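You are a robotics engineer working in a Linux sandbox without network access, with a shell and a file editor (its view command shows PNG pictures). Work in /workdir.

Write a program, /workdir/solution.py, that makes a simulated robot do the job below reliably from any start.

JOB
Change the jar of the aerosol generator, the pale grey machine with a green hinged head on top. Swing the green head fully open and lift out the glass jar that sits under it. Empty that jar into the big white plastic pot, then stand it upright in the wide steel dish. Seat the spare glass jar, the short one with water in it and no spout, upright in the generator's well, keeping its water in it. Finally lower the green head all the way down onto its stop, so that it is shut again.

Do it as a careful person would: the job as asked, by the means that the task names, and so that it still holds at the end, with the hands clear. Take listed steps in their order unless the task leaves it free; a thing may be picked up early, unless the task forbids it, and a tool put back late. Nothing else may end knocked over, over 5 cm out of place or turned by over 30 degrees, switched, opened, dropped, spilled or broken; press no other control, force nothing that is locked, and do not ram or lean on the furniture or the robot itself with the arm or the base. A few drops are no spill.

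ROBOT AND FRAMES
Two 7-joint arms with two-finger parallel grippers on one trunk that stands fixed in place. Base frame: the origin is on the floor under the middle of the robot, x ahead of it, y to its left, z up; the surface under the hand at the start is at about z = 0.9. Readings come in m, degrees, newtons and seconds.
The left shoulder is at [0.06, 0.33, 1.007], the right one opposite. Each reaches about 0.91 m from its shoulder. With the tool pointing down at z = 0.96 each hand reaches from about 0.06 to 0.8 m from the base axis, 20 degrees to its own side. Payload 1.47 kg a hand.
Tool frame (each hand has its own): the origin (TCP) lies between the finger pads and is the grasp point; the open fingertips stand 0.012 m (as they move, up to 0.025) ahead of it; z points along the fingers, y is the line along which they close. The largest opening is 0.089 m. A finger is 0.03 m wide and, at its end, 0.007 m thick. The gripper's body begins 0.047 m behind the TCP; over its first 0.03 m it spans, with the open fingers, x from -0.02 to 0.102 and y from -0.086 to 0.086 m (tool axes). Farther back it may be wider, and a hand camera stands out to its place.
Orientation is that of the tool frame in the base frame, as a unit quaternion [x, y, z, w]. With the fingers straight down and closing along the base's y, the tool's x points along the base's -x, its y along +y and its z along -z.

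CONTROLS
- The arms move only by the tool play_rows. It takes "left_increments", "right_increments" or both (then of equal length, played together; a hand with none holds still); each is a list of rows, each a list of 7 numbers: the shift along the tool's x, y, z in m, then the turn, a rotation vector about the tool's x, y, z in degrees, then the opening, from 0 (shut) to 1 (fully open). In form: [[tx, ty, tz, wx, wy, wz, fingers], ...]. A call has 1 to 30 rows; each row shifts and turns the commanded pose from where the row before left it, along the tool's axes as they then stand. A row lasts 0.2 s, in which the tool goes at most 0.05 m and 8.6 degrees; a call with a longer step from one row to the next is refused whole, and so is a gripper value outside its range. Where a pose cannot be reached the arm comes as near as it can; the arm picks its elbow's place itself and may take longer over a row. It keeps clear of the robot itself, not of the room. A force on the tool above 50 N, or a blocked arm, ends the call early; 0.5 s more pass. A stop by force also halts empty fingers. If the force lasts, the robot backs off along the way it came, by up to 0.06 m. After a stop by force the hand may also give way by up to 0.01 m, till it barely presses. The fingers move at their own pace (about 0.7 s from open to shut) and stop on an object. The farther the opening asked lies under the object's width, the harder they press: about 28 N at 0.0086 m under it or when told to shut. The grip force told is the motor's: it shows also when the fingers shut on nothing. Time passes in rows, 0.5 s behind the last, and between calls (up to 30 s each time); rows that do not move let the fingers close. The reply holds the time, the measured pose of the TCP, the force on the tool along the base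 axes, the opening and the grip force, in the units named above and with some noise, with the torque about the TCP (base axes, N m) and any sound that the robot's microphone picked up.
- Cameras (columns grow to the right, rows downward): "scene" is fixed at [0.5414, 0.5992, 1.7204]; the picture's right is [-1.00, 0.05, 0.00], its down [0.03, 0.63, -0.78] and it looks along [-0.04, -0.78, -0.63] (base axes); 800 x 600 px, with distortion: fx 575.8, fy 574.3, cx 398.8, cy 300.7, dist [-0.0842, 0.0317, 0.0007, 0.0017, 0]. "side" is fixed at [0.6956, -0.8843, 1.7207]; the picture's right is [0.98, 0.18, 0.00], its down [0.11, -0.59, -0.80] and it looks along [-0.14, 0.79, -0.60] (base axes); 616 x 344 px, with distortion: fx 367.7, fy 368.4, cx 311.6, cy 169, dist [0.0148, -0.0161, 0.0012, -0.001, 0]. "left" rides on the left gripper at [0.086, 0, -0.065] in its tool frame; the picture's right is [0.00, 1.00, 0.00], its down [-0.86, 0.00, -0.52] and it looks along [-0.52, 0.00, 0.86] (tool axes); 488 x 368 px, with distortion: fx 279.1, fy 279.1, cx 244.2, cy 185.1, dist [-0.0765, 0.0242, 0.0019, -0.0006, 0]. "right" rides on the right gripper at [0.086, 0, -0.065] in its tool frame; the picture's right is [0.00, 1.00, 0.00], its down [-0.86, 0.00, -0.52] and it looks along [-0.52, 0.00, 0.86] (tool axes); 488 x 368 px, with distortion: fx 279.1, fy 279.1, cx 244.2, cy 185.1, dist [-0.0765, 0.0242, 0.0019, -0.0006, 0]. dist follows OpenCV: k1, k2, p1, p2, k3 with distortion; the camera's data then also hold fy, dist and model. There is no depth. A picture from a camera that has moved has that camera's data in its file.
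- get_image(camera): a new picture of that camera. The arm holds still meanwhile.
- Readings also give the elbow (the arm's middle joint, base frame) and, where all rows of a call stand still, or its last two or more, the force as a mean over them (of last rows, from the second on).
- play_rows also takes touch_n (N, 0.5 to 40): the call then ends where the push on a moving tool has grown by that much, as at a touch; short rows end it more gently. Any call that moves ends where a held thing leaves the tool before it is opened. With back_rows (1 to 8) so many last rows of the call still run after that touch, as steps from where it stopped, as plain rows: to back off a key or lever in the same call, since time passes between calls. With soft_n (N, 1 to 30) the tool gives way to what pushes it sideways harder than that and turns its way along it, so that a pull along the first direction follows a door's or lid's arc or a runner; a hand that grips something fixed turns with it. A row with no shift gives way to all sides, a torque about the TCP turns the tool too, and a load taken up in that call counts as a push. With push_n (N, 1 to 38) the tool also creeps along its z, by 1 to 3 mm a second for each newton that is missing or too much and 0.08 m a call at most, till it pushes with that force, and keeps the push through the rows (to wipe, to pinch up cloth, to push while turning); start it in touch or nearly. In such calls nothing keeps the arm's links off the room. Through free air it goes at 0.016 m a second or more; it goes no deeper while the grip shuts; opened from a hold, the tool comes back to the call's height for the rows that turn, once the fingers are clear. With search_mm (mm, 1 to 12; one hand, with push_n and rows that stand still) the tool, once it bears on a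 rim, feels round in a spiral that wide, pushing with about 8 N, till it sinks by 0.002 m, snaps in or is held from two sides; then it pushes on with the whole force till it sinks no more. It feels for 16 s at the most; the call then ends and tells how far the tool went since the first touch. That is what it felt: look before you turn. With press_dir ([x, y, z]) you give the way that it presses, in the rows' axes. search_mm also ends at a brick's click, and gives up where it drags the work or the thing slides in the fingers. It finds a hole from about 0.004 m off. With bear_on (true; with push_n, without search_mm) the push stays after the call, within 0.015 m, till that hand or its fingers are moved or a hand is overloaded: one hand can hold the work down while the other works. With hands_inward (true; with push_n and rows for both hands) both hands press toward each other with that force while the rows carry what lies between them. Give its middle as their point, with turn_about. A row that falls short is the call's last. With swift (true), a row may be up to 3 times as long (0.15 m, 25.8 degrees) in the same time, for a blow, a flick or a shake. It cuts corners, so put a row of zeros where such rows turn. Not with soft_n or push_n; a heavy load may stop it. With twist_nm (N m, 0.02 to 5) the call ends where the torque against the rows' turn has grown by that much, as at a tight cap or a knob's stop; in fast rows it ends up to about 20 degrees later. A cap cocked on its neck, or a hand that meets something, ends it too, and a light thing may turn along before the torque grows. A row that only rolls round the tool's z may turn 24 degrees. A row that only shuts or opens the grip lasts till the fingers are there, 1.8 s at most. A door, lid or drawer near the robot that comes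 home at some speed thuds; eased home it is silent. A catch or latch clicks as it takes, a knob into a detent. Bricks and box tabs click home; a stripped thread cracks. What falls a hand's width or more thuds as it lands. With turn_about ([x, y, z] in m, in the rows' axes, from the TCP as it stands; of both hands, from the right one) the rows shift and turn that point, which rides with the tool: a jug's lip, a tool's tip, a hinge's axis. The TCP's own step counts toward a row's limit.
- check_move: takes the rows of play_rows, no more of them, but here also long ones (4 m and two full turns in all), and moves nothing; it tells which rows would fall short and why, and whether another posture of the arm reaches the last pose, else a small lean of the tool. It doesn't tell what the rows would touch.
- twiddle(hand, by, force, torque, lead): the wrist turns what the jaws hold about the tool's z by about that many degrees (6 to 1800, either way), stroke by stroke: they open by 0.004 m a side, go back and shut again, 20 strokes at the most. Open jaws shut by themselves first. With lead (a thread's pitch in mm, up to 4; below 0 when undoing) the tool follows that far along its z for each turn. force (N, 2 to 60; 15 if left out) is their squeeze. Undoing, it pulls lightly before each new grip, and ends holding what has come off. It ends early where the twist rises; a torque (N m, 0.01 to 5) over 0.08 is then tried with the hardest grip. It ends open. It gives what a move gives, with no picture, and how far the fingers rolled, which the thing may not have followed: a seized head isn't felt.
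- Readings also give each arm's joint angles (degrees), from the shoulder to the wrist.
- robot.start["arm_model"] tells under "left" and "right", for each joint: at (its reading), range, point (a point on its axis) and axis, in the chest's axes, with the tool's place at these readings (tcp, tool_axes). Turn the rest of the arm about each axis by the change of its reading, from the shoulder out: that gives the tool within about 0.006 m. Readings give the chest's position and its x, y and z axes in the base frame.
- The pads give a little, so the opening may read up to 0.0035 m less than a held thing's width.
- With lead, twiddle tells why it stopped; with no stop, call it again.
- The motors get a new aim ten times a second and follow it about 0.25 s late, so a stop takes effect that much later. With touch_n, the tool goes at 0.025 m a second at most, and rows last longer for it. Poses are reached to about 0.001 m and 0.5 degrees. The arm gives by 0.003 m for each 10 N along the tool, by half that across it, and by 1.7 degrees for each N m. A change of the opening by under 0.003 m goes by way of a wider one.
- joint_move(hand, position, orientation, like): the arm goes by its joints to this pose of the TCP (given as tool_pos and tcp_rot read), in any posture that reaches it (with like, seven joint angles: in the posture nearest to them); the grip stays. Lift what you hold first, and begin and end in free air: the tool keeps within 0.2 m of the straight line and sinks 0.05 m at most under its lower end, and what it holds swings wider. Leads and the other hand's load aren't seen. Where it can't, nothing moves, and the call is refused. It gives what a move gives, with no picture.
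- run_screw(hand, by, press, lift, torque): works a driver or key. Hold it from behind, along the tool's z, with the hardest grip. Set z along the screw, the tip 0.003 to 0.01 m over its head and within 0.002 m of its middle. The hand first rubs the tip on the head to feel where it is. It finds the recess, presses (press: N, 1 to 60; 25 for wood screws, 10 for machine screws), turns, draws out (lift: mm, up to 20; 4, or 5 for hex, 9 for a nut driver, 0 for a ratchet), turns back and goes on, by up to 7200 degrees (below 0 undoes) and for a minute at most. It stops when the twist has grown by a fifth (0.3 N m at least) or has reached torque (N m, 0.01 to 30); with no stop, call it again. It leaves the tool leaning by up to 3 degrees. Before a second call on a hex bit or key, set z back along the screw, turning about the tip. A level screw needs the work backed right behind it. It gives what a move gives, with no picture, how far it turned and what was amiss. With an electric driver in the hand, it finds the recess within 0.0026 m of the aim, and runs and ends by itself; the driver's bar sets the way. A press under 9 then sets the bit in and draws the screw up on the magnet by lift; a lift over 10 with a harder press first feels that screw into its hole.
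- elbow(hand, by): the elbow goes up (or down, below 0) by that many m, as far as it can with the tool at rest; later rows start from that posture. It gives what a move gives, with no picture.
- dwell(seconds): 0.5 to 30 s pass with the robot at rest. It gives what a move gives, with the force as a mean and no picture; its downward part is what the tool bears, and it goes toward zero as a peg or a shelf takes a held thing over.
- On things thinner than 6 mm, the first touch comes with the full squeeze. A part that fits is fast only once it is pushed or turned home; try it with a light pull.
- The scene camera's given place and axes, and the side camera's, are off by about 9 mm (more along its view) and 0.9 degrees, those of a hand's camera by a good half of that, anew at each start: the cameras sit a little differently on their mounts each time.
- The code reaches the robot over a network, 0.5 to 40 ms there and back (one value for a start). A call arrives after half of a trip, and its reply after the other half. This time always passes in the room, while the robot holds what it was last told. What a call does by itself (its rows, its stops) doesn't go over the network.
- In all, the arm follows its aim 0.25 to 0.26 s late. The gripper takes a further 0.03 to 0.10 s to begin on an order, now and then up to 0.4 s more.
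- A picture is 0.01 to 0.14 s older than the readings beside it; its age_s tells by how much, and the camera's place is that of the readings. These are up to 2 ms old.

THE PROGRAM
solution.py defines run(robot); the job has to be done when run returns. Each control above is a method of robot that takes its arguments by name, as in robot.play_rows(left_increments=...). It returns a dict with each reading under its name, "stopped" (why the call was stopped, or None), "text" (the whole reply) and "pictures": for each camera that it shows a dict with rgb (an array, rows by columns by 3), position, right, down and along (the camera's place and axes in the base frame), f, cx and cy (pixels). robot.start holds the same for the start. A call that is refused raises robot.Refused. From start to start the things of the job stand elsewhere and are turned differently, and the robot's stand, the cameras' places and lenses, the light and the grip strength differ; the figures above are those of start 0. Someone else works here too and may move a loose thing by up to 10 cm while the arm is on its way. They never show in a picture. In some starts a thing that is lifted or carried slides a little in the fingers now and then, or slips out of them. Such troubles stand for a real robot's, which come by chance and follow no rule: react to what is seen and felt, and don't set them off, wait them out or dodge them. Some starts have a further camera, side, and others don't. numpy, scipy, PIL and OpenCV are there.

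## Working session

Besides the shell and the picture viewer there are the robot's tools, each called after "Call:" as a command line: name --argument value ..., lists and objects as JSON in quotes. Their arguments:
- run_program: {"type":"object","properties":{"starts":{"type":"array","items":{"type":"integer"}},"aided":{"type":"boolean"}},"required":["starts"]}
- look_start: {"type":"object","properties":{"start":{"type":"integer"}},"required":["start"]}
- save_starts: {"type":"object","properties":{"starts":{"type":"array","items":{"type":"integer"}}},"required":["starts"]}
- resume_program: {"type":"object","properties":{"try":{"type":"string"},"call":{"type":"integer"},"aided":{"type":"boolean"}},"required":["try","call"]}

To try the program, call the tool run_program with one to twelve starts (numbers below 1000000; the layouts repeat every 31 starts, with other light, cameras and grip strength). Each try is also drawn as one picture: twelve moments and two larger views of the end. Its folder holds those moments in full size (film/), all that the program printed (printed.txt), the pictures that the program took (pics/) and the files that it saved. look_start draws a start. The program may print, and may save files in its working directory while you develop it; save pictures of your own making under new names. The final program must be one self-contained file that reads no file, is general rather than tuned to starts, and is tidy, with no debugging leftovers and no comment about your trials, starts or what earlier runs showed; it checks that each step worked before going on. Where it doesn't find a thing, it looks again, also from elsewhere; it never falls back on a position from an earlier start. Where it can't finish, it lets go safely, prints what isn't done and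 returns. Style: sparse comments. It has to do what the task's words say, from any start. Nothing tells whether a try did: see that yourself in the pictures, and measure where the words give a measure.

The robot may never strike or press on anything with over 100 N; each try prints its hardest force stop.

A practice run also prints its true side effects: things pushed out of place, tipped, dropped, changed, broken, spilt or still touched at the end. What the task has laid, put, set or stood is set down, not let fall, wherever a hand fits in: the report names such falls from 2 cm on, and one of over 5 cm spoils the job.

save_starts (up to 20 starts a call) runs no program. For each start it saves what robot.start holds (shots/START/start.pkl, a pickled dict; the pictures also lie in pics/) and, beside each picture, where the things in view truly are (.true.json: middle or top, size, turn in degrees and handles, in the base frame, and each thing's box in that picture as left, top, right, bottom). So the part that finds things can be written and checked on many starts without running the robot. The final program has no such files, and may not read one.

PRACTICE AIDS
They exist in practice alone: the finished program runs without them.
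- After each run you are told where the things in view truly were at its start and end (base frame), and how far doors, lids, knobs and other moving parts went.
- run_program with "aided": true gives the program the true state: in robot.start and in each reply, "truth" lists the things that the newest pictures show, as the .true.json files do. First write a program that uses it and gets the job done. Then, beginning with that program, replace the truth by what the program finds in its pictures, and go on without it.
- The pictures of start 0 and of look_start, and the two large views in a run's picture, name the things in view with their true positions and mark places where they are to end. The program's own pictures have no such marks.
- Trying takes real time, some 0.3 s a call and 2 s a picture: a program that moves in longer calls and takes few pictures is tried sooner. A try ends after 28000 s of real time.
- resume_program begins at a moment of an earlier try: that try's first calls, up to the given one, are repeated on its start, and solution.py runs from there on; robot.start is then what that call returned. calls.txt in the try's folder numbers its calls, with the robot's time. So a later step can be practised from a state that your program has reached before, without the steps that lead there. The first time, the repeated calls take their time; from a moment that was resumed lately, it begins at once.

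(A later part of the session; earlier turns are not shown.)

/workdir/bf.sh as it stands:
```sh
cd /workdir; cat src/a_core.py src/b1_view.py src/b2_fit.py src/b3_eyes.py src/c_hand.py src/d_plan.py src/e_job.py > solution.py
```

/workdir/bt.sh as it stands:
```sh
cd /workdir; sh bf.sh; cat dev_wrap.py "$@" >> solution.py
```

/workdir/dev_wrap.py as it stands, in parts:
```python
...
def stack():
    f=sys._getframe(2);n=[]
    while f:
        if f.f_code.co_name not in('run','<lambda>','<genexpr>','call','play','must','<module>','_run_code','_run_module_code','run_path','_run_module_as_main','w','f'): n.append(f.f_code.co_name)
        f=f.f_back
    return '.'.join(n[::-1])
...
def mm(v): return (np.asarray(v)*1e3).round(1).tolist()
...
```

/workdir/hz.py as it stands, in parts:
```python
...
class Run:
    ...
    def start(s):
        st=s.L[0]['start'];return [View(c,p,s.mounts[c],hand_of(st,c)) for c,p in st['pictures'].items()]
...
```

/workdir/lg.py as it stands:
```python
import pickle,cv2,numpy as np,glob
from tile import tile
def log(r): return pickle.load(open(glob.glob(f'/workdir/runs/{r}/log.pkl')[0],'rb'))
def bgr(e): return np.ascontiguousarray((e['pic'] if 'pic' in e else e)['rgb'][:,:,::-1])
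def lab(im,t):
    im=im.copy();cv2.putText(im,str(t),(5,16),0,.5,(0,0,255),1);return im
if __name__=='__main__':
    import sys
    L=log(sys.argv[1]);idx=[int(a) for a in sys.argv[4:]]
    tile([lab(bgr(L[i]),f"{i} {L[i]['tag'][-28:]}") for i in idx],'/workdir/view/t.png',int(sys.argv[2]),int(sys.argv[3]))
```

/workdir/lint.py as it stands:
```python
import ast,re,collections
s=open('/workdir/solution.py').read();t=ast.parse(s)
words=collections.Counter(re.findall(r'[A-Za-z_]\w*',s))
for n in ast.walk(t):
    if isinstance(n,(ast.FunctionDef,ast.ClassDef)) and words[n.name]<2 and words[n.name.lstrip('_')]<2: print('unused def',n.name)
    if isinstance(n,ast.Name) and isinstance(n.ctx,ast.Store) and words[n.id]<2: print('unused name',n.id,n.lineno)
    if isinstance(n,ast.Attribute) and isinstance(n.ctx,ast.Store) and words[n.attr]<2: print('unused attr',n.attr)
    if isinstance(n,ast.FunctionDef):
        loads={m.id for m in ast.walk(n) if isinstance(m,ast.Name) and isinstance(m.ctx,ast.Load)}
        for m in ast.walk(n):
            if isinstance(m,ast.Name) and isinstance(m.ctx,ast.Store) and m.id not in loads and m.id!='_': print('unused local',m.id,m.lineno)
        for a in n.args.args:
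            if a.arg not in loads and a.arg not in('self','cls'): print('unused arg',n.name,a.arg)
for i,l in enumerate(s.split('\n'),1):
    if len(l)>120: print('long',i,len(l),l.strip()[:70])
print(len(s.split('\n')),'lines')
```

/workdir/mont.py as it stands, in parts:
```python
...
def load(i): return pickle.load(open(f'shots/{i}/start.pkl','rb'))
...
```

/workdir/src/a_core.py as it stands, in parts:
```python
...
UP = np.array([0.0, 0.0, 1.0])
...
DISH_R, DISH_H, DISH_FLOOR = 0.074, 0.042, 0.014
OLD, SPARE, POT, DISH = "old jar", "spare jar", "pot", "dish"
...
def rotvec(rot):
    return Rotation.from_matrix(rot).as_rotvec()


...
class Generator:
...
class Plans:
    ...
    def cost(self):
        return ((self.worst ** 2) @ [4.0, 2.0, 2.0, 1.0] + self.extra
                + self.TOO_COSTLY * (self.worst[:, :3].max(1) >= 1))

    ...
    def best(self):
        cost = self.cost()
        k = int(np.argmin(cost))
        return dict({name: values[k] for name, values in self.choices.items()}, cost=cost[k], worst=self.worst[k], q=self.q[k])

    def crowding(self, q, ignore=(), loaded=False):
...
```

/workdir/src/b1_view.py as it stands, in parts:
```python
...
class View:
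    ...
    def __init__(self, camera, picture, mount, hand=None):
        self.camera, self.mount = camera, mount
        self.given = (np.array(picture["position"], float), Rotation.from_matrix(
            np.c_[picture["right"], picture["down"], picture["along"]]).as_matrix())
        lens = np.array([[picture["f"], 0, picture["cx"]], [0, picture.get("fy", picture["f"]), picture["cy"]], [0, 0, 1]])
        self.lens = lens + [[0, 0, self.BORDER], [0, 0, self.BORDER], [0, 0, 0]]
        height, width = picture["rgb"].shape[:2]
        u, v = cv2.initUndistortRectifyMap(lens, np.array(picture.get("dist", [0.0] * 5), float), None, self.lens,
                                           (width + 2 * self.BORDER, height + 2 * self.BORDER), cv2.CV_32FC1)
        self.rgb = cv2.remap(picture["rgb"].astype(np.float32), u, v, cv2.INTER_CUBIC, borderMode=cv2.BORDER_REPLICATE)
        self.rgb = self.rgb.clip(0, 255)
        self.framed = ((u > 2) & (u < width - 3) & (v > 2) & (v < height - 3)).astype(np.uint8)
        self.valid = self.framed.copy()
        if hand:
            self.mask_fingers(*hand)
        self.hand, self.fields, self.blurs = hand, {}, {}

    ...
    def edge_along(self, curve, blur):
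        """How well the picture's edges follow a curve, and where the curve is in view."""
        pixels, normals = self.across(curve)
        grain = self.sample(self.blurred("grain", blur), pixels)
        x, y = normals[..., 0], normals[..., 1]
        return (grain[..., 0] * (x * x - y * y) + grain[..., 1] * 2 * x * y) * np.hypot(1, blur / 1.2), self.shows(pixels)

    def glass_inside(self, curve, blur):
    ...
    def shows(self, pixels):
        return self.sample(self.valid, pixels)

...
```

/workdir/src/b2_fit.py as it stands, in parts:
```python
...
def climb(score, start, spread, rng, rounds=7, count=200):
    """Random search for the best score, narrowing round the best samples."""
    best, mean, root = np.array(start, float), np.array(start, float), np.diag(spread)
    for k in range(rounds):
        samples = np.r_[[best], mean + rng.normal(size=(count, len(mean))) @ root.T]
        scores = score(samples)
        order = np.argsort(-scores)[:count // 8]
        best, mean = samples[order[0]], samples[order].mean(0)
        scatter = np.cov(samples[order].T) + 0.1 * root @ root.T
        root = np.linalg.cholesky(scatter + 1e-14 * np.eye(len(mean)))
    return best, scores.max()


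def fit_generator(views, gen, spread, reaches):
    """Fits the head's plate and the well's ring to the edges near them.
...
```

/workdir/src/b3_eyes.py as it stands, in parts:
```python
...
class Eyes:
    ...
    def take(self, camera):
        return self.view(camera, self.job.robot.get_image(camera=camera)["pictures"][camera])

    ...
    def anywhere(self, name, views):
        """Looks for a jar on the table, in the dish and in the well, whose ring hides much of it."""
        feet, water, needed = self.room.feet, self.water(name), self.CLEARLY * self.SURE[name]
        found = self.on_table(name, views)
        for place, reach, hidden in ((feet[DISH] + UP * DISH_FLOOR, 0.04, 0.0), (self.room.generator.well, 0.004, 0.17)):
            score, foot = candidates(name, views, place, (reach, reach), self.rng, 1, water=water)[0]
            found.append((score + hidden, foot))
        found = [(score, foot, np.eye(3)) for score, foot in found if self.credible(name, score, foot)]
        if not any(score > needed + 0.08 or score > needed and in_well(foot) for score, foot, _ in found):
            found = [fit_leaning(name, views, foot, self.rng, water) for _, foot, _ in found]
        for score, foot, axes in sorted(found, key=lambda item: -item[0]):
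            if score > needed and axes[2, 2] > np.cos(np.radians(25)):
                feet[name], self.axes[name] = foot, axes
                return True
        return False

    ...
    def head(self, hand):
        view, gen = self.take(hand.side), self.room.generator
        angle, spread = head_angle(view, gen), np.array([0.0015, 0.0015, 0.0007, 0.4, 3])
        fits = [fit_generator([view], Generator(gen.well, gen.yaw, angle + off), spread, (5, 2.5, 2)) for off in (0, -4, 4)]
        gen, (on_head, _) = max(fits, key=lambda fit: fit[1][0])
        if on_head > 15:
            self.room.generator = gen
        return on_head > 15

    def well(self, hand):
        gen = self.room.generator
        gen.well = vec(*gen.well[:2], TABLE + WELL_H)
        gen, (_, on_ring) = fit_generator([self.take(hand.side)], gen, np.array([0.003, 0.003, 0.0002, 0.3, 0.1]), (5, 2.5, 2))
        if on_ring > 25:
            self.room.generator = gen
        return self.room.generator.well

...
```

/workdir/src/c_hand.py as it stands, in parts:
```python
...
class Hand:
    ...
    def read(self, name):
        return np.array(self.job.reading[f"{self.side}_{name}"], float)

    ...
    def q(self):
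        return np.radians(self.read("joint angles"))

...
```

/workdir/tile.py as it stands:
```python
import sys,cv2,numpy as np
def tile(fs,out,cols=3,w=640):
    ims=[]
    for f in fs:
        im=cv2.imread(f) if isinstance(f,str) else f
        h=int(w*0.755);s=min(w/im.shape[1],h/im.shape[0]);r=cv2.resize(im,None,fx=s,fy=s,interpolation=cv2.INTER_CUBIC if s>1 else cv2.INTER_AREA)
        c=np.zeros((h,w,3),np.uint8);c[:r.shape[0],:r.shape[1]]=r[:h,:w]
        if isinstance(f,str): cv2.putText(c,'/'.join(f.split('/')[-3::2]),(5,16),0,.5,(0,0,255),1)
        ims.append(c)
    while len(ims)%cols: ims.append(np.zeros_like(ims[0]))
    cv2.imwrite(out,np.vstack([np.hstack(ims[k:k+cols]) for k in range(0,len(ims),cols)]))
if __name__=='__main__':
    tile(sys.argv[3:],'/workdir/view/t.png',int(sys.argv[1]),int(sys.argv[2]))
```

```bash
cd /workdir && ls shots/1/pics; python - <<'EOF'
import pickle,glob
print([d.split('/')[1] for d in glob.glob('shots/*/start.pkl') if 'side' not in pickle.load(open(d,'rb'))['pictures']])
print([d.split('/')[1] for d in sorted(glob.glob('runs/*/pics')) if not glob.glob(d+'/*side*')])
EOF
python - <<'EOF'
import re
def sub(p,a,b):
    s=open(p).read();assert a in s,a;open(p,'w').write(s.replace(a,b))
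sub('src/a_core.py','''        return dict({name: values[k] for name, values in self.choices.items()}, cost=cost[k], worst=self.worst[k], q=self.q[k])
''','''        choices = {name: values[k] for name, values in self.choices.items()}
        return dict(choices, cost=cost[k], worst=self.worst[k], q=self.q[k])
''')
sub('src/b1_view.py','''        lens = np.array([[picture["f"], 0, picture["cx"]], [0, picture.get("fy", picture["f"]), picture["cy"]], [0, 0, 1]])
''','''        fx, fy = picture["f"], picture.get("fy", picture["f"])
        lens = np.array([[fx, 0, picture["cx"]], [0, fy, picture["cy"]], [0, 0, 1]])
''')
sub('src/b1_view.py','''        return (grain[..., 0] * (x * x - y * y) + grain[..., 1] * 2 * x * y) * np.hypot(1, blur / 1.2), self.shows(pixels)
''','''        along = grain[..., 0] * (x * x - y * y) + grain[..., 1] * 2 * x * y
        return along * np.hypot(1, blur / 1.2), self.shows(pixels)
''')
sub('src/b2_fit.py','''    for k in range(rounds):
        samples''','''    for _ in range(rounds):
        samples''')
sub('src/b3_eyes.py','''        for place, reach, hidden in ((feet[DISH] + UP * DISH_FLOOR, 0.04, 0.0), (self.room.generator.well, 0.004, 0.17)):
''','''        dish, well = feet[DISH] + UP * DISH_FLOOR, self.room.generator.well
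        for place, reach, hidden in ((dish, 0.04, 0.0), (well, 0.004, 0.17)):
''')
sub('src/b3_eyes.py','''        fits = [fit_generator([view], Generator(gen.well, gen.yaw, angle + off), spread, (5, 2.5, 2)) for off in (0, -4, 4)]
''','''        fits = [fit_generator([view], Generator(gen.well, gen.yaw, angle + off), spread, (5, 2.5, 2))
                for off in (0, -4, 4)]
''')
sub('src/b3_eyes.py','''        gen, (_, on_ring) = fit_generator([self.take(hand.side)], gen, np.array([0.003, 0.003, 0.0002, 0.3, 0.1]), (5, 2.5, 2))
''','''        spread = np.array([0.003, 0.003, 0.0002, 0.3, 0.1])
        gen, (_, on_ring) = fit_generator([self.take(hand.side)], gen, spread, (5, 2.5, 2))
''')
EOF
sh bf.sh; python lint.py; sh bt.sh
```

```text
000_left.json
000_left.png
000_left.true.json
000_right.json
000_right.png
000_right.true.json
000_scene.json
000_scene.png
000_scene.true.json
000_side.json
000_side.png
000_side.true.json
[]
['018_start13', '019_start13']
unused def __getitem__
unused def _glare
1711 lines
```

Call:
run_program --starts '[26,28,30,54,101,102,103,104]' --aided true

```text
start 26: the program ran to its end; ended at 360 s after 192 calls; force stops 0; side effects: none; picture: runs/025_start26/film.png
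truly, at the start (base frame, m): generator head middle [0.774, 0.01, 1.091], turned to -0.0 degrees (shut 0.0, open 100.0); generator jar middle [0.755, 0.01, 1.039], turned -90.0 degrees; waste water pot middle [0.354, -0.469, 0.965], turned -67.0 degrees; steel parts dish middle [0.379, -0.125, 0.921], turned 162.0 degrees; spare jar middle [0.258, 0.168, 0.939], turned -38.0 degrees; well of the generator top [0.755, 0.01, 1.0], turned -90.0 degrees
truly, at the end (base frame, m): generator head middle [0.774, 0.01, 1.091], turned to -0.0 degrees (shut 0.0, open 100.0); generator jar middle [0.38, -0.126, 0.953], turned -120.0 degrees; waste water pot middle [0.354, -0.469, 0.965], turned -67.0 degrees; steel parts dish middle [0.379, -0.125, 0.921], turned 162.0 degrees; spare jar middle [0.755, 0.01, 1.039], turned -121.0 degrees; well of the generator top [0.755, 0.01, 1.0], turned -90.0 degrees
truly, parts that move: generator head turns from 0 (shut) to 100 (open) degrees: -0 at the start, -0 to 100 on the way, -0 at the end; cleaner spray trigger turns from 0 (shut) to 20 (open) degrees: -0 at the start, -0 to -0 on the way, -0 at the end; generator switch turns from -12 (shut) to 12 (open) degrees: -12 at the start, -12 to -12 on the way, -12 at the end; fan speed dial turns from -120 (shut) to 120 (open) degrees: -120 at the start, -120 to -120 on the way, -120 at the end; fan switch turns from -12 (shut) to 12 (open) degrees: -12 at the start, -12 to -12 on the way, -12 at the end; lab balance side door slides from 0 (shut) to 108 (open) mm: 0 at the start, 0 to 0 on the way, 0 at the end; lab balance tare button slides from 0 (shut) to 2 (open) mm: -0 at the start, -0 to -0 on the way, -0 at the end
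  lower 131 4.1 mm
cpu 68 pics 46

start 28: the program ran to its end; ended at 344 s after 188 calls; force stops 0; side effects: none; picture: runs/025_start28/film.png
truly, at the start (base frame, m): generator head middle [0.774, 0.11, 1.091], turned to -0.0 degrees (shut 0.0, open 100.0); generator jar middle [0.755, 0.11, 1.039], turned -90.0 degrees; waste water pot middle [0.334, -0.128, 0.965], turned -136.0 degrees; steel parts dish middle [0.345, 0.079, 0.921], turned -3.0 degrees; spare jar middle [0.419, 0.49, 0.939], turned -79.0 degrees; well of the generator top [0.755, 0.11, 1.0], turned -90.0 degrees; absolute filter middle [0.545, -0.36, 0.95], turned -86.0 degrees; clogged filter middle [0.57, -0.27, 0.95], turned -77.0 degrees; coarse filter middle [0.565, -0.455, 0.95], turned -99.0 degrees; memory card middle [0.53, -0.18, 0.902], turned -78.0 degrees
truly, at the end (base frame, m): generator head middle [0.774, 0.11, 1.091], turned to -0.0 degrees (shut 0.0, open 100.0); generator jar middle [0.347, 0.078, 0.953], turned 136.0 degrees; waste water pot middle [0.334, -0.128, 0.965], turned -136.0 degrees; steel parts dish middle [0.345, 0.079, 0.921], turned -3.0 degrees; spare jar middle [0.755, 0.111, 1.039], turned -56.0 degrees; well of the generator top [0.755, 0.11, 1.0], turned -90.0 degrees
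truly, parts that move: generator head turns from 0 (shut) to 100 (open) degrees: -0 at the start, -0 to 100 on the way, -0 at the end; cleaner spray trigger turns from 0 (shut) to 20 (open) degrees: -0 at the start, -0 to -0 on the way, -0 at the end; generator switch turns from -12 (shut) to 12 (open) degrees: -12 at the start, -12 to -12 on the way, -12 at the end; fan speed dial turns from -120 (shut) to 120 (open) degrees: -120 at the start, -120 to -120 on the way, -120 at the end; fan switch turns from -12 (shut) to 12 (open) degrees: -12 at the start, -12 to -12 on the way, -12 at the end; lab balance tare button slides from 0 (shut) to 2 (open) mm: -0 at the start, -0 to -0 on the way, -0 at the end; lab oven heat dial turns from 0 (shut) to 270 (open) degrees: 0 at the start, 0 to 0 on the way, 0 at the end; lab balance side door slides from 0 (shut) to 108 (open) mm: 0 at the start, 0 to 0 on the way, 0 at the end
cpu 66 pics 46

start 30: the program ran to its end; ended at 316 s after 188 calls; force stops 0; side effects: none; picture: runs/025_start30/film.png
truly, at the start (base frame, m): generator head middle [0.774, 0.21, 1.091], turned to -0.0 degrees (shut 0.0, open 100.0); generator jar middle [0.755, 0.21, 1.039], turned -90.0 degrees; waste water pot middle [0.278, -0.082, 0.965], turned 97.0 degrees; steel parts dish middle [0.297, 0.162, 0.921], turned 117.0 degrees; spare jar middle [0.39, 0.369, 0.939], turned -93.0 degrees; well of the generator top [0.755, 0.21, 1.0], turned -90.0 degrees; absolute filter middle [0.545, -0.26, 0.95], turned -86.0 degrees; coarse filter middle [0.565, -0.355, 0.95], turned -99.0 degrees; clogged filter middle [0.57, -0.17, 0.95], turned -77.0 degrees
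truly, at the end (base frame, m): generator head middle [0.774, 0.21, 1.091], turned to -0.0 degrees (shut 0.0, open 100.0); generator jar middle [0.299, 0.162, 0.953], turned 161.0 degrees; waste water pot middle [0.278, -0.082, 0.965], turned 97.0 degrees; steel parts dish middle [0.297, 0.162, 0.921], turned 117.0 degrees; spare jar middle [0.756, 0.21, 1.039], turned -44.0 degrees; well of the generator top [0.755, 0.21, 1.0], turned -90.0 degrees
truly, parts that move: generator head turns from 0 (shut) to 100 (open) degrees: -0 at the start, -0 to 100 on the way, -0 at the end; cleaner spray trigger turns from 0 (shut) to 20 (open) degrees: -0 at the start, -0 to -0 on the way, -0 at the end; lab balance side door slides from 0 (shut) to 108 (open) mm: 0 at the start, 0 to 0 on the way, 0 at the end; generator switch turns from -12 (shut) to 12 (open) degrees: -12 at the start, -12 to -12 on the way, -12 at the end; fan speed dial turns from -120 (shut) to 120 (open) degrees: -120 at the start, -120 to -120 on the way, -120 at the end; fan switch turns from -12 (shut) to 12 (open) degrees: -12 at the start, -12 to -12 on the way, -12 at the end; top drawer slides from 0 (shut) to 475 (open) mm: 0 at the start, 0 to 0 on the way, 0 at the end; second drawer slides from 0 (shut) to 475 (open) mm: 0 at the start, 0 to 0 on the way, 0 at the end
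cpu 53 pics 46

start 54: the program ran to its end; ended at 382 s after 201 calls; force stops 0; side effects: none; picture: runs/025_start54/film.png
truly, at the start (base frame, m): generator head middle [0.724, 0.16, 1.091], turned to -0.0 degrees (shut 0.0, open 100.0); generator jar middle [0.705, 0.16, 1.039], turned -90.0 degrees; waste water pot middle [0.245, -0.093, 0.965], turned 31.0 degrees; steel parts dish middle [0.348, 0.076, 0.921], turned 180.0 degrees; spare jar middle [0.203, 0.349, 0.939], turned -155.0 degrees; well of the generator top [0.705, 0.16, 1.0], turned -90.0 degrees; absolute filter middle [0.495, -0.31, 0.95], turned -86.0 degrees; coarse filter middle [0.515, -0.405, 0.95], turned -99.0 degrees; clogged filter middle [0.52, -0.22, 0.95], turned -77.0 degrees; memory card middle [0.48, -0.13, 0.902], turned -78.0 degrees; fan speed dial middle [0.648, -0.212, 0.962], turned to -120.0 degrees (shut -120.0, open 120.0)
truly, at the end (base frame, m): generator head middle [0.724, 0.16, 1.091], turned to -0.0 degrees (shut 0.0, open 100.0); generator jar middle [0.35, 0.075, 0.953], turned 10.0 degrees; waste water pot middle [0.245, -0.093, 0.965], turned 31.0 degrees; steel parts dish middle [0.348, 0.076, 0.921], turned 180.0 degrees; spare jar middle [0.708, 0.16, 1.039], turned -79.0 degrees; well of the generator top [0.705, 0.16, 1.0], turned -90.0 degrees
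truly, parts that move: generator head turns from 0 (shut) to 100 (open) degrees: -0 at the start, -0 to 100 on the way, -0 at the end; fan speed dial turns from -120 (shut) to 120 (open) degrees: -120 at the start, -120 to -120 on the way, -120 at the end; cleaner spray trigger turns from 0 (shut) to 20 (open) degrees: -0 at the start, -0 to -0 on the way, -0 at the end; generator switch turns from -12 (shut) to 12 (open) degrees: -12 at the start, -12 to -12 on the way, -12 at the end; fan switch turns from -12 (shut) to 12 (open) degrees: -12 at the start, -12 to -12 on the way, -12 at the end; lab balance side door slides from 0 (shut) to 108 (open) mm: 0 at the start, 0 to 0 on the way, 0 at the end
  lower 131 4.1 mm
!! MOVED spare jar [0.203, 0.349, 0.939] [0.207, 0.347, 0.939] 0 t 295.1 call 149
  lower 163 16.9 mm
 * 164 handle.seat.feel_down t 317.6 l [0.707, 0.1601, 1.0462] op 0.0668 stopped in row 3 (left hand): it sank and bears again, or is held from two  ['the left tool went since the first touch: [0.0003, 0.0, -0.0157]']
  UNWIND 193 1.7 [0.0, 0.0, 0.5, 0.0] 
cpu 67 pics 46

start 101: the program ran to its end; ended at 352 s after 192 calls; force stops 0; side effects: none; picture: runs/025_start101/film.png
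truly, at the start (base frame, m): generator head middle [0.724, -0.04, 1.091], turned to -0.0 degrees (shut 0.0, open 100.0); generator jar middle [0.705, -0.04, 1.039], turned -90.0 degrees; waste water pot middle [0.233, -0.448, 0.965], turned -3.0 degrees; steel parts dish middle [0.251, 0.062, 0.921], turned 95.0 degrees; spare jar middle [0.535, 0.117, 0.939], turned -167.0 degrees; well of the generator top [0.705, -0.04, 1.0], turned -90.0 degrees; cleaner spray trigger middle [0.713, 0.33, 1.125], turned to -0.0 degrees (shut 0.0, open 20.0); beaker middle [0.5, 0.25, 0.947], turned -90.0 degrees; salt pot middle [0.52, 0.36, 0.93], turned -90.0 degrees; weighing dish middle [0.48, 0.465, 0.912], turned -90.0 degrees; flask of salt water middle [0.64, 0.24, 0.972], turned -90.0 degrees; lab balance tare button middle [0.662, 0.48, 0.961], slid to -0.0 (shut 0.0, open 0.002); lab balance side door middle [0.78, 0.438, 1.092], slid to 0.0 (shut 0.0, open 0.108); cleaner spray middle [0.75, 0.33, 1.035], turned 0.0 degrees; stirring spoon middle [0.54, 0.61, 0.907], turned -83.0 degrees
truly, at the end (base frame, m): generator head middle [0.724, -0.04, 1.091], turned to -0.0 degrees (shut 0.0, open 100.0); generator jar middle [0.249, 0.061, 0.953], turned 6.0 degrees; waste water pot middle [0.233, -0.448, 0.965], turned -3.0 degrees; steel parts dish middle [0.251, 0.062, 0.921], turned 95.0 degrees; spare jar middle [0.705, -0.037, 1.039], turned 161.0 degrees; well of the generator top [0.705, -0.04, 1.0], turned -90.0 degrees
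truly, parts that move: generator head turns from 0 (shut) to 100 (open) degrees: -0 at the start, -0 to 100 on the way, -0 at the end; cleaner spray trigger turns from 0 (shut) to 20 (open) degrees: -0 at the start, -0 to -0 on the way, -0 at the end; lab balance tare button slides from 0 (shut) to 2 (open) mm: -0 at the start, -0 to -0 on the way, -0 at the end; lab balance side door slides from 0 (shut) to 108 (open) mm: 0 at the start, 0 to 0 on the way, 0 at the end; generator switch turns from -12 (shut) to 12 (open) degrees: -12 at the start, -12 to -12 on the way, -12 at the end; fan speed dial turns from -120 (shut) to 120 (open) degrees: -120 at the start, -120 to -120 on the way, -120 at the end; fan switch turns from -12 (shut) to 12 (open) degrees: -12 at the start, -12 to -12 on the way, -12 at the end
cpu 65 pics 46

start 102: the program ran to its end; ended at 333 s after 188 calls; force stops 0; side effects: none; picture: runs/025_start102/film.png
truly, at the start (base frame, m): generator head middle [0.774, 0.11, 1.091], turned to -0.0 degrees (shut 0.0, open 100.0); generator jar middle [0.755, 0.11, 1.039], turned -90.0 degrees; waste water pot middle [0.402, -0.241, 0.965], turned -108.0 degrees; steel parts dish middle [0.324, 0.129, 0.921], turned -143.0 degrees; spare jar middle [0.464, 0.51, 0.939], turned 96.0 degrees; well of the generator top [0.755, 0.11, 1.0], turned -90.0 degrees; absolute filter middle [0.545, -0.36, 0.95], turned -86.0 degrees; clogged filter middle [0.57, -0.27, 0.95], turned -77.0 degrees; coarse filter middle [0.565, -0.455, 0.95], turned -99.0 degrees; memory card middle [0.53, -0.18, 0.902], turned -78.0 degrees
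truly, at the end (base frame, m): generator head middle [0.774, 0.11, 1.091], turned to -0.0 degrees (shut 0.0, open 100.0); generator jar middle [0.324, 0.127, 0.953], turned 124.0 degrees; waste water pot middle [0.402, -0.241, 0.965], turned -108.0 degrees; steel parts dish middle [0.324, 0.129, 0.921], turned -143.0 degrees; spare jar middle [0.756, 0.11, 1.039], turned 119.0 degrees; well of the generator top [0.755, 0.11, 1.0], turned -90.0 degrees
truly, parts that move: generator head turns from 0 (shut) to 100 (open) degrees: -0 at the start, -0 to 100 on the way, -0 at the end; cleaner spray trigger turns from 0 (shut) to 20 (open) degrees: -0 at the start, -0 to -0 on the way, -0 at the end; generator switch turns from -12 (shut) to 12 (open) degrees: -12 at the start, -12 to -12 on the way, -12 at the end; fan speed dial turns from -120 (shut) to 120 (open) degrees: -120 at the start, -120 to -120 on the way, -120 at the end; fan switch turns from -12 (shut) to 12 (open) degrees: -12 at the start, -12 to -12 on the way, -12 at the end; lab balance tare button slides from 0 (shut) to 2 (open) mm: -0 at the start, -0 to -0 on the way, -0 at the end; lab oven heat dial turns from 0 (shut) to 270 (open) degrees: 0 at the start, 0 to 0 on the way, 0 at the end; lab balance side door slides from 0 (shut) to 108 (open) mm: 0 at the start, 0 to 0 on the way, 0 at the end
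cpu 63 pics 46

start 103: the program ran to its end; ended at 319 s after 188 calls; force stops 0; side effects: none; picture: runs/025_start103/film.png
truly, at the start (base frame, m): generator head middle [0.824, -0.14, 1.091], turned to -0.0 degrees (shut 0.0, open 100.0); generator jar middle [0.805, -0.14, 1.039], turned -90.0 degrees; waste water pot middle [0.421, -0.45, 0.965], turned -166.0 degrees; steel parts dish middle [0.364, -0.153, 0.921], turned 38.0 degrees; spare jar middle [0.508, 0.241, 0.939], turned -170.0 degrees; well of the generator top [0.805, -0.14, 1.0], turned -90.0 degrees; weighing dish middle [0.58, 0.365, 0.912], turned -90.0 degrees; salt pot middle [0.62, 0.26, 0.93], turned -90.0 degrees; beaker middle [0.6, 0.15, 0.947], turned -90.0 degrees; cleaner spray trigger middle [0.813, 0.23, 1.125], turned to -0.0 degrees (shut 0.0, open 20.0); stirring spoon middle [0.64, 0.51, 0.907], turned -83.0 degrees; lab balance tare button middle [0.762, 0.38, 0.961], slid to -0.0 (shut 0.0, open 0.002)
truly, at the end (base frame, m): generator head middle [0.824, -0.14, 1.091], turned to -0.0 degrees (shut 0.0, open 100.0); generator jar middle [0.366, -0.155, 0.953], turned -124.0 degrees; waste water pot middle [0.421, -0.45, 0.965], turned -166.0 degrees; steel parts dish middle [0.364, -0.153, 0.921], turned 38.0 degrees; spare jar middle [0.803, -0.141, 1.039], turned 143.0 degrees; well of the generator top [0.805, -0.14, 1.0], turned -90.0 degrees
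truly, parts that move: generator head turns from 0 (shut) to 100 (open) degrees: -0 at the start, -0 to 100 on the way, -0 at the end; cleaner spray trigger turns from 0 (shut) to 20 (open) degrees: -0 at the start, -0 to -0 on the way, -0 at the end; lab balance tare button slides from 0 (shut) to 2 (open) mm: -0 at the start, -0 to -0 on the way, -0 at the end; lab oven door turns from 0 (shut) to 110 (open) degrees: 0 at the start, 0 to 0 on the way, 0 at the end; lab oven heat dial turns from 0 (shut) to 270 (open) degrees: 0 at the start, 0 to 0 on the way, 0 at the end; fan speed dial turns from -120 (shut) to 120 (open) degrees: -120 at the start, -120 to -120 on the way, -120 at the end; fan switch turns from -12 (shut) to 12 (open) degrees: -12 at the start, -12 to -12 on the way, -12 at the end; generator switch turns from -12 (shut) to 12 (open) degrees: -12 at the start, -12 to -12 on the way, -12 at the end
cpu 55 pics 46

start 104: the program ran to its end; ended at 325 s after 188 calls; force stops 0; side effects: none; picture: runs/025_start104/film.png
truly, at the start (base frame, m): generator head middle [0.824, 0.16, 1.091], turned to -0.0 degrees (shut 0.0, open 100.0); generator jar middle [0.805, 0.16, 1.039], turned -90.0 degrees; waste water pot middle [0.43, -0.139, 0.965], turned -159.0 degrees; steel parts dish middle [0.341, 0.105, 0.921], turned -2.0 degrees; spare jar middle [0.41, 0.338, 0.939], turned -59.0 degrees; well of the generator top [0.805, 0.16, 1.0], turned -90.0 degrees; absolute filter middle [0.595, -0.31, 0.95], turned -86.0 degrees; coarse filter middle [0.615, -0.405, 0.95], turned -99.0 degrees; clogged filter middle [0.62, -0.22, 0.95], turned -77.0 degrees
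truly, at the end (base frame, m): generator head middle [0.824, 0.16, 1.091], turned to -0.0 degrees (shut 0.0, open 100.0); generator jar middle [0.341, 0.103, 0.953], turned 136.0 degrees; waste water pot middle [0.43, -0.139, 0.965], turned -159.0 degrees; steel parts dish middle [0.341, 0.105, 0.921], turned -2.0 degrees; spare jar middle [0.806, 0.16, 1.039], turned -9.0 degrees; well of the generator top [0.805, 0.16, 1.0], turned -90.0 degrees
truly, parts that move: generator head turns from 0 (shut) to 100 (open) degrees: -0 at the start, -0 to 100 on the way, -0 at the end; cleaner spray trigger turns from 0 (shut) to 20 (open) degrees: -0 at the start, -0 to -0 on the way, -0 at the end; generator switch turns from -12 (shut) to 12 (open) degrees: -12 at the start, -12 to -12 on the way, -12 at the end; fan speed dial turns from -120 (shut) to 120 (open) degrees: -120 at the start, -120 to -120 on the way, -120 at the end; fan switch turns from -12 (shut) to 12 (open) degrees: -12 at the start, -12 to -12 on the way, -12 at the end; lab balance tare button slides from 0 (shut) to 2 (open) mm: -0 at the start, -0 to -0 on the way, -0 at the end; lab balance side door slides from 0 (shut) to 108 (open) mm: 0 at the start, 0 to 0 on the way, 0 at the end
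  lower 127 3.4 mm
cpu 55 pics 46
```

```bash
cd /workdir; python - <<'EOF'
from lg import log
L=log('025_start54')
for i,e in enumerate(L[1:],1):
    t=e['truth'].get('spare jar',{})
    if 138<e['n']<170: print(i,e['n'],e['tag'][-40:],e['cam'],e['reading']['time_s'],t.get('centre'),e['feet']['spare jar'].round(4),e['reading']['left_tool_pos'],e['reading']['left_joint angles'][:2],e['grasp'] and {k:round(float(v),4) for k,v in e['grasp'].items()})
EOF
sed -n 143,153p runs/025_start54/calls.txt | tr '\n' ';'
```

```text
34 145 dle.take.close_in.look_for_jar.find.take left 288.9 [0.203, 0.349, 0.939] [0.2037 0.3484 0.9   ] [0.2287, 0.4283, 1.0024] [-17.6, -15.2] []
35 147 dle.take.close_in.look_for_jar.find.take left 290.9 [0.203, 0.349, 0.939] [0.2042 0.3468 0.9   ] [0.2185, 0.3879, 0.9739] [-19.8, -21.0] []
36 150 handle.take.close_in.held.take left 295.1 [0.207, 0.347, 0.939] [0.2043 0.346  0.9   ] [0.2076, 0.3477, 0.9463] [-19.6, -26.6] {'pitch': 34.1552, 'ahead': -0.003, 'height': 0.046, 'level': 0.021, 'rim': 0.079}
37 152 handle.lift.held.take left 297.2 [0.206, 0.346, 0.994] [0.2043 0.346  0.9   ] [0.2066, 0.3471, 1.001] [-19.6, -32.1] {'pitch': 34.1552, 'ahead': -0.002, 'height': 0.046, 'level': 0.0192, 'rim': 0.0785}
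38 154 handle.lift.held.take left 300.3 [0.206, 0.347, 1.114] [0.2043 0.346  0.9   ] [0.2063, 0.3479, 1.1209] [-19.1, -35.0] {'pitch': 34.205, 'ahead': -0.002, 'height': 0.0459, 'level': 0.0192, 'rim': 0.0785}
39 157 handle.seat.bring_over_well.held.take left 306.8 [0.594, 0.191, 1.115] [0.2043 0.346  0.9   ] [0.593, 0.192, 1.1213] [-7.7, -16.3] {'pitch': 34.094, 'ahead': -0.002, 'height': 0.0459, 'level': 0.0192, 'rim': 0.0785}
40 158 handle.seat.bring_over_well.well.take left 306.8 [0.594, 0.191, 1.115] [0.2043 0.346  0.9   ] [0.593, 0.192, 1.1213] [-7.7, -16.3] {'pitch': 34.602, 'ahead': -0.0013, 'height': 0.0459, 'level': 0.0192, 'rim': 0.0785}
41 160 handle.seat.bring_over_well.held.take left 309.4 [0.707, 0.159, 1.095] [0.2043 0.346  0.9   ] [0.7062, 0.1595, 1.102] [-6.5, 8.3] {'pitch': 34.602, 'ahead': -0.0013, 'height': 0.0459, 'level': 0.0192, 'rim': 0.0785}
42 167 handle.look_for_jar.find.take left 321.8 [0.708, 0.159, 1.039] [0.7081 0.1594 0.9998] [0.6352, 0.2038, 1.1006] [-14.4, -7.2] []
143 287.0 s elbow;144 288.9 s play_rows;145 289.9 s get_image;146 290.9 s play_rows;147 290.9 s get_image;148 293.6 s play_rows;149 295.1 s play_rows;150 295.1 s get_image;151 297.2 s play_rows;152 297.2 s get_image;153 300.3 s play_rows;
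```

```bash
cd /workdir && cat > dev_noside.py <<'EOF'

_run2=run
def run(robot):
    robot.start['pictures'].pop('side',None);_run2(robot)
EOF
cat > dev_aim.py <<'EOF'

AIM=open('aim.txt','w')
def _w(name):
    o=getattr(Hand,name)
    def w(h,*a,**k):
        r=o(h,*a,**k);p,rot=h.pose
        print(h.job.robot.n,h.side[0],name,stack()[-40:],mm(p-h.aim[0]),np.degrees(rotvec(rot@h.aim[1].T)).round(2).tolist(),r,file=AIM,flush=True);return r
    setattr(Hand,name,w)
for _n in('move','raise_elbow','set_fingers'): _w(_n)
EOF
sh bt.sh dev_noside.py dev_aim.py
```

```text
(no output)
```

Call:
run_program --starts '[105,106,107,115]' --aided true

```text
start 105: the program ran to its end; ended at 327 s after 183 calls; force stops 0; side effects: none; picture: runs/026_start105/film.png
truly, at the start (base frame, m): generator head middle [0.824, 0.16, 1.091], turned to -0.0 degrees (shut 0.0, open 100.0); generator jar middle [0.805, 0.16, 1.039], turned -90.0 degrees; waste water pot middle [0.338, -0.129, 0.965], turned 99.0 degrees; steel parts dish middle [0.348, 0.171, 0.921], turned 157.0 degrees; spare jar middle [0.576, 0.358, 0.939], turned 94.0 degrees; well of the generator top [0.805, 0.16, 1.0], turned -90.0 degrees; absolute filter middle [0.595, -0.31, 0.95], turned -86.0 degrees; coarse filter middle [0.615, -0.405, 0.95], turned -99.0 degrees; clogged filter middle [0.62, -0.22, 0.95], turned -77.0 degrees
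truly, at the end (base frame, m): generator head middle [0.824, 0.16, 1.091], turned to -0.0 degrees (shut 0.0, open 100.0); generator jar middle [0.351, 0.172, 0.953], turned 142.0 degrees; waste water pot middle [0.338, -0.129, 0.965], turned 99.0 degrees; steel parts dish middle [0.348, 0.171, 0.921], turned 157.0 degrees; spare jar middle [0.803, 0.159, 1.039], turned 70.0 degrees; well of the generator top [0.805, 0.16, 1.0], turned -90.0 degrees
truly, parts that move: generator head turns from 0 (shut) to 100 (open) degrees: -0 at the start, -0 to 100 on the way, -0 at the end; cleaner spray trigger turns from 0 (shut) to 20 (open) degrees: -0 at the start, -0 to -0 on the way, -0 at the end; lab balance side door slides from 0 (shut) to 108 (open) mm: 0 at the start, 0 to 0 on the way, 0 at the end; generator switch turns from -12 (shut) to 12 (open) degrees: -12 at the start, -12 to -12 on the way, -12 at the end; fan speed dial turns from -120 (shut) to 120 (open) degrees: -120 at the start, -120 to -120 on the way, -120 at the end; fan switch turns from -12 (shut) to 12 (open) degrees: -12 at the start, -12 to -12 on the way, -12 at the end
cpu 53 pics 41

start 106: the program ran to its end; ended at 340 s after 183 calls; force stops 0; side effects: none; picture: runs/026_start106/film.png
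truly, at the start (base frame, m): generator head middle [0.724, 0.11, 1.091], turned to -0.0 degrees (shut 0.0, open 100.0); generator jar middle [0.705, 0.11, 1.039], turned -90.0 degrees; waste water pot middle [0.23, -0.03, 0.965], turned 102.0 degrees; steel parts dish middle [0.225, 0.299, 0.921], turned -90.0 degrees; spare jar middle [0.318, 0.125, 0.939], turned -122.0 degrees; well of the generator top [0.705, 0.11, 1.0], turned -90.0 degrees; absolute filter middle [0.495, -0.36, 0.95], turned -86.0 degrees; clogged filter middle [0.52, -0.27, 0.95], turned -77.0 degrees; coarse filter middle [0.515, -0.455, 0.95], turned -99.0 degrees; memory card middle [0.48, -0.18, 0.902], turned -78.0 degrees; fan speed dial middle [0.648, -0.262, 0.962], turned to -120.0 degrees (shut -120.0, open 120.0); memory card middle [0.57, -0.165, 0.902], turned -107.0 degrees
truly, at the end (base frame, m): generator head middle [0.724, 0.11, 1.091], turned to -0.0 degrees (shut 0.0, open 100.0); generator jar middle [0.223, 0.295, 0.953], turned 136.0 degrees; waste water pot middle [0.23, -0.03, 0.965], turned 102.0 degrees; steel parts dish middle [0.225, 0.299, 0.921], turned -90.0 degrees; spare jar middle [0.705, 0.11, 1.039], turned -17.0 degrees; well of the generator top [0.705, 0.11, 1.0], turned -90.0 degrees
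truly, parts that move: generator head turns from 0 (shut) to 100 (open) degrees: -0 at the start, -0 to 100 on the way, -0 at the end; fan speed dial turns from -120 (shut) to 120 (open) degrees: -120 at the start, -120 to -120 on the way, -120 at the end; cleaner spray trigger turns from 0 (shut) to 20 (open) degrees: -0 at the start, -0 to -0 on the way, -0 at the end; lab balance side door slides from 0 (shut) to 108 (open) mm: 0 at the start, 0 to 0 on the way, 0 at the end; generator switch turns from -12 (shut) to 12 (open) degrees: -12 at the start, -12 to -12 on the way, -12 at the end; fan switch turns from -12 (shut) to 12 (open) degrees: -12 at the start, -12 to -12 on the way, -12 at the end
  held 114 [-1.0, -1.0, -1.1] h 54 tilt 1/0
!! MOVED cap [0.88, 0.318, 1.539] [0.91, 0.402, 1.539] 0 t 290.3 call 155
!! MOVED cap [0.91, 0.402, 1.539] [0.88, 0.318, 1.539] 0 t 291.2 call 156
!! MOVED cap [0.88, 0.318, 1.539] [0.91, 0.402, 1.539] 0 t 291.2 call 156
cpu 66 pics 41

start 107: the program ran to its end; ended at 379 s after 203 calls; force stops 0; side effects: none; picture: runs/026_start107/film.png
truly, at the start (base frame, m): generator head middle [0.724, -0.14, 1.091], turned to -0.0 degrees (shut 0.0, open 100.0); generator jar middle [0.705, -0.14, 1.039], turned -90.0 degrees; waste water pot middle [0.237, -0.42, 0.965], turned -147.0 degrees; steel parts dish middle [0.33, -0.073, 0.921], turned -12.0 degrees; spare jar middle [0.242, 0.076, 0.939], turned 59.0 degrees; well of the generator top [0.705, -0.14, 1.0], turned -90.0 degrees; cleaner spray trigger middle [0.713, 0.23, 1.125], turned to -0.0 degrees (shut 0.0, open 20.0); salt pot middle [0.52, 0.26, 0.93], turned -90.0 degrees; weighing dish middle [0.48, 0.365, 0.912], turned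 -90.0 degrees; beaker middle [0.5, 0.15, 0.947], turned -90.0 degrees; lab balance tare button middle [0.661, 0.38, 0.961], slid to -0.0 (shut 0.0, open 0.002); lab balance side door middle [0.78, 0.339, 1.092], slid to 0.0 (shut 0.0, open 0.108); stirring spoon middle [0.54, 0.51, 0.907], turned -83.0 degrees; flask of salt water middle [0.64, 0.14, 0.972], turned -90.0 degrees; cleaner spray middle [0.75, 0.23, 1.035], turned 0.0 degrees; balance pan middle [0.782, 0.44, 0.993], turned -90.0 degrees
truly, at the end (base frame, m): generator head middle [0.724, -0.14, 1.091], turned to -0.0 degrees (shut 0.0, open 100.0); generator jar middle [0.327, -0.072, 0.953], turned -149.0 degrees; waste water pot middle [0.237, -0.42, 0.965], turned -147.0 degrees; steel parts dish middle [0.33, -0.073, 0.921], turned -12.0 degrees; spare jar middle [0.707, -0.141, 1.039], turned 173.0 degrees; well of the generator top [0.705, -0.14, 1.0], turned -90.0 degrees; clogged filter middle [0.52, -0.52, 0.95], turned -77.0 degrees; memory card middle [0.48, -0.43, 0.902], turned -78.0 degrees; absolute filter middle [0.495, -0.61, 0.95], turned -86.0 degrees; test record card middle [0.48, -0.28, 0.901], turned -90.0 degrees; memory card middle [0.57, -0.415, 0.902], turned -107.0 degrees; rubber stamp middle [0.58, -0.29, 0.939], turned -90.0 degrees; fan speed dial middle [0.648, -0.512, 0.962], turned to -120.0 degrees (shut -120.0, open 120.0); fan switch middle [0.654, -0.378, 0.936], turned to -12.0 degrees (shut -12.0, open 12.0); coarse filter middle [0.515, -0.705, 0.95], turned -99.0 degrees; generator switch middle [0.614, -0.204, 0.951], turned to -12.0 degrees (shut -12.0, open 12.0)
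truly, parts that move: generator head turns from 0 (shut) to 100 (open) degrees: -0 at the start, -0 to 100 on the way, -0 at the end; cleaner spray trigger turns from 0 (shut) to 20 (open) degrees: -0 at the start, -0 to -0 on the way, -0 at the end; lab balance tare button slides from 0 (shut) to 2 (open) mm: -0 at the start, -0 to -0 on the way, -0 at the end; lab balance side door slides from 0 (shut) to 108 (open) mm: 0 at the start, 0 to 0 on the way, 0 at the end; lab oven door turns from 0 (shut) to 110 (open) degrees: 0 at the start, 0 to 0 on the way, 0 at the end; lab oven heat dial turns from 0 (shut) to 270 (open) degrees: 0 at the start, 0 to 0 on the way, 0 at the end; generator switch turns from -12 (shut) to 12 (open) degrees: -12 at the start, -12 to -12 on the way, -12 at the end; fan speed dial turns from -120 (shut) to 120 (open) degrees: -120 at the start, -120 to -120 on the way, -120 at the end
  find 125 old jar True [0.0, -3.6, 0.0]
  UNWIND 187 2.5 [0.0, 0.3, 0.0, 0.0] 
  UNWIND 191 2.1 [0.0, 0.0, 0.1, 0.0] 
  UNWIND 195 3.0 [0.1, 0.6, 0.0, 0.0] 
  UNWIND 199 2.6 [0.0, 0.5, 0.1, 0.0] 
cpu 72 pics 41

start 115: the program ran to its end; ended at 323 s after 183 calls; force stops 0; side effects: none; picture: runs/026_start115/film.png
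truly, at the start (base frame, m): generator head middle [0.724, -0.34, 1.091], turned to -0.0 degrees (shut 0.0, open 100.0); generator jar middle [0.705, -0.34, 1.039], turned -90.0 degrees; waste water pot middle [0.329, -0.556, 0.965], turned -162.0 degrees; steel parts dish middle [0.323, -0.278, 0.921], turned 117.0 degrees; spare jar middle [0.254, -0.056, 0.939], turned 53.0 degrees; well of the generator top [0.705, -0.34, 1.0], turned -90.0 degrees; lab oven heat dial middle [0.509, 0.475, 0.972], turned to 0.0 degrees (shut 0.0, open 270.0); lab oven door middle [0.527, 0.631, 1.255], turned to 0.0 degrees (shut 0.0, open 110.0); stirring spoon middle [0.54, 0.31, 0.907], turned -83.0 degrees; weighing dish middle [0.48, 0.165, 0.912], turned -90.0 degrees
truly, at the end (base frame, m): generator head middle [0.724, -0.34, 1.091], turned to -0.0 degrees (shut 0.0, open 100.0); generator jar middle [0.326, -0.277, 0.953], turned -144.0 degrees; waste water pot middle [0.329, -0.556, 0.965], turned -162.0 degrees; steel parts dish middle [0.323, -0.278, 0.921], turned 117.0 degrees; spare jar middle [0.703, -0.342, 1.039], turned -54.0 degrees; well of the generator top [0.705, -0.34, 1.0], turned -90.0 degrees; lab oven door middle [0.527, 0.631, 1.255], turned to 0.0 degrees (shut 0.0, open 110.0)
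truly, parts that move: generator head turns from 0 (shut) to 100 (open) degrees: -0 at the start, -0 to 100 on the way, -0 at the end; lab oven heat dial turns from 0 (shut) to 270 (open) degrees: 0 at the start, 0 to 0 on the way, 0 at the end; lab oven door turns from 0 (shut) to 110 (open) degrees: 0 at the start, 0 to 0 on the way, 0 at the end; cleaner spray trigger turns from 0 (shut) to 20 (open) degrees: -0 at the start, -0 to -0 on the way, -0 at the end; lab balance side door slides from 0 (shut) to 108 (open) mm: 0 at the start, 0 to 0 on the way, 0 at the end; lab balance tare button slides from 0 (shut) to 2 (open) mm: -0 at the start, -0 to -0 on the way, -0 at the end; fan speed dial turns from -120 (shut) to 120 (open) degrees: -120 at the start, -120 to -120 on the way, -120 at the end; fan switch turns from -12 (shut) to 12 (open) degrees: -12 at the start, -12 to -12 on the way, -12 at the end
cpu 53 pics 41
```

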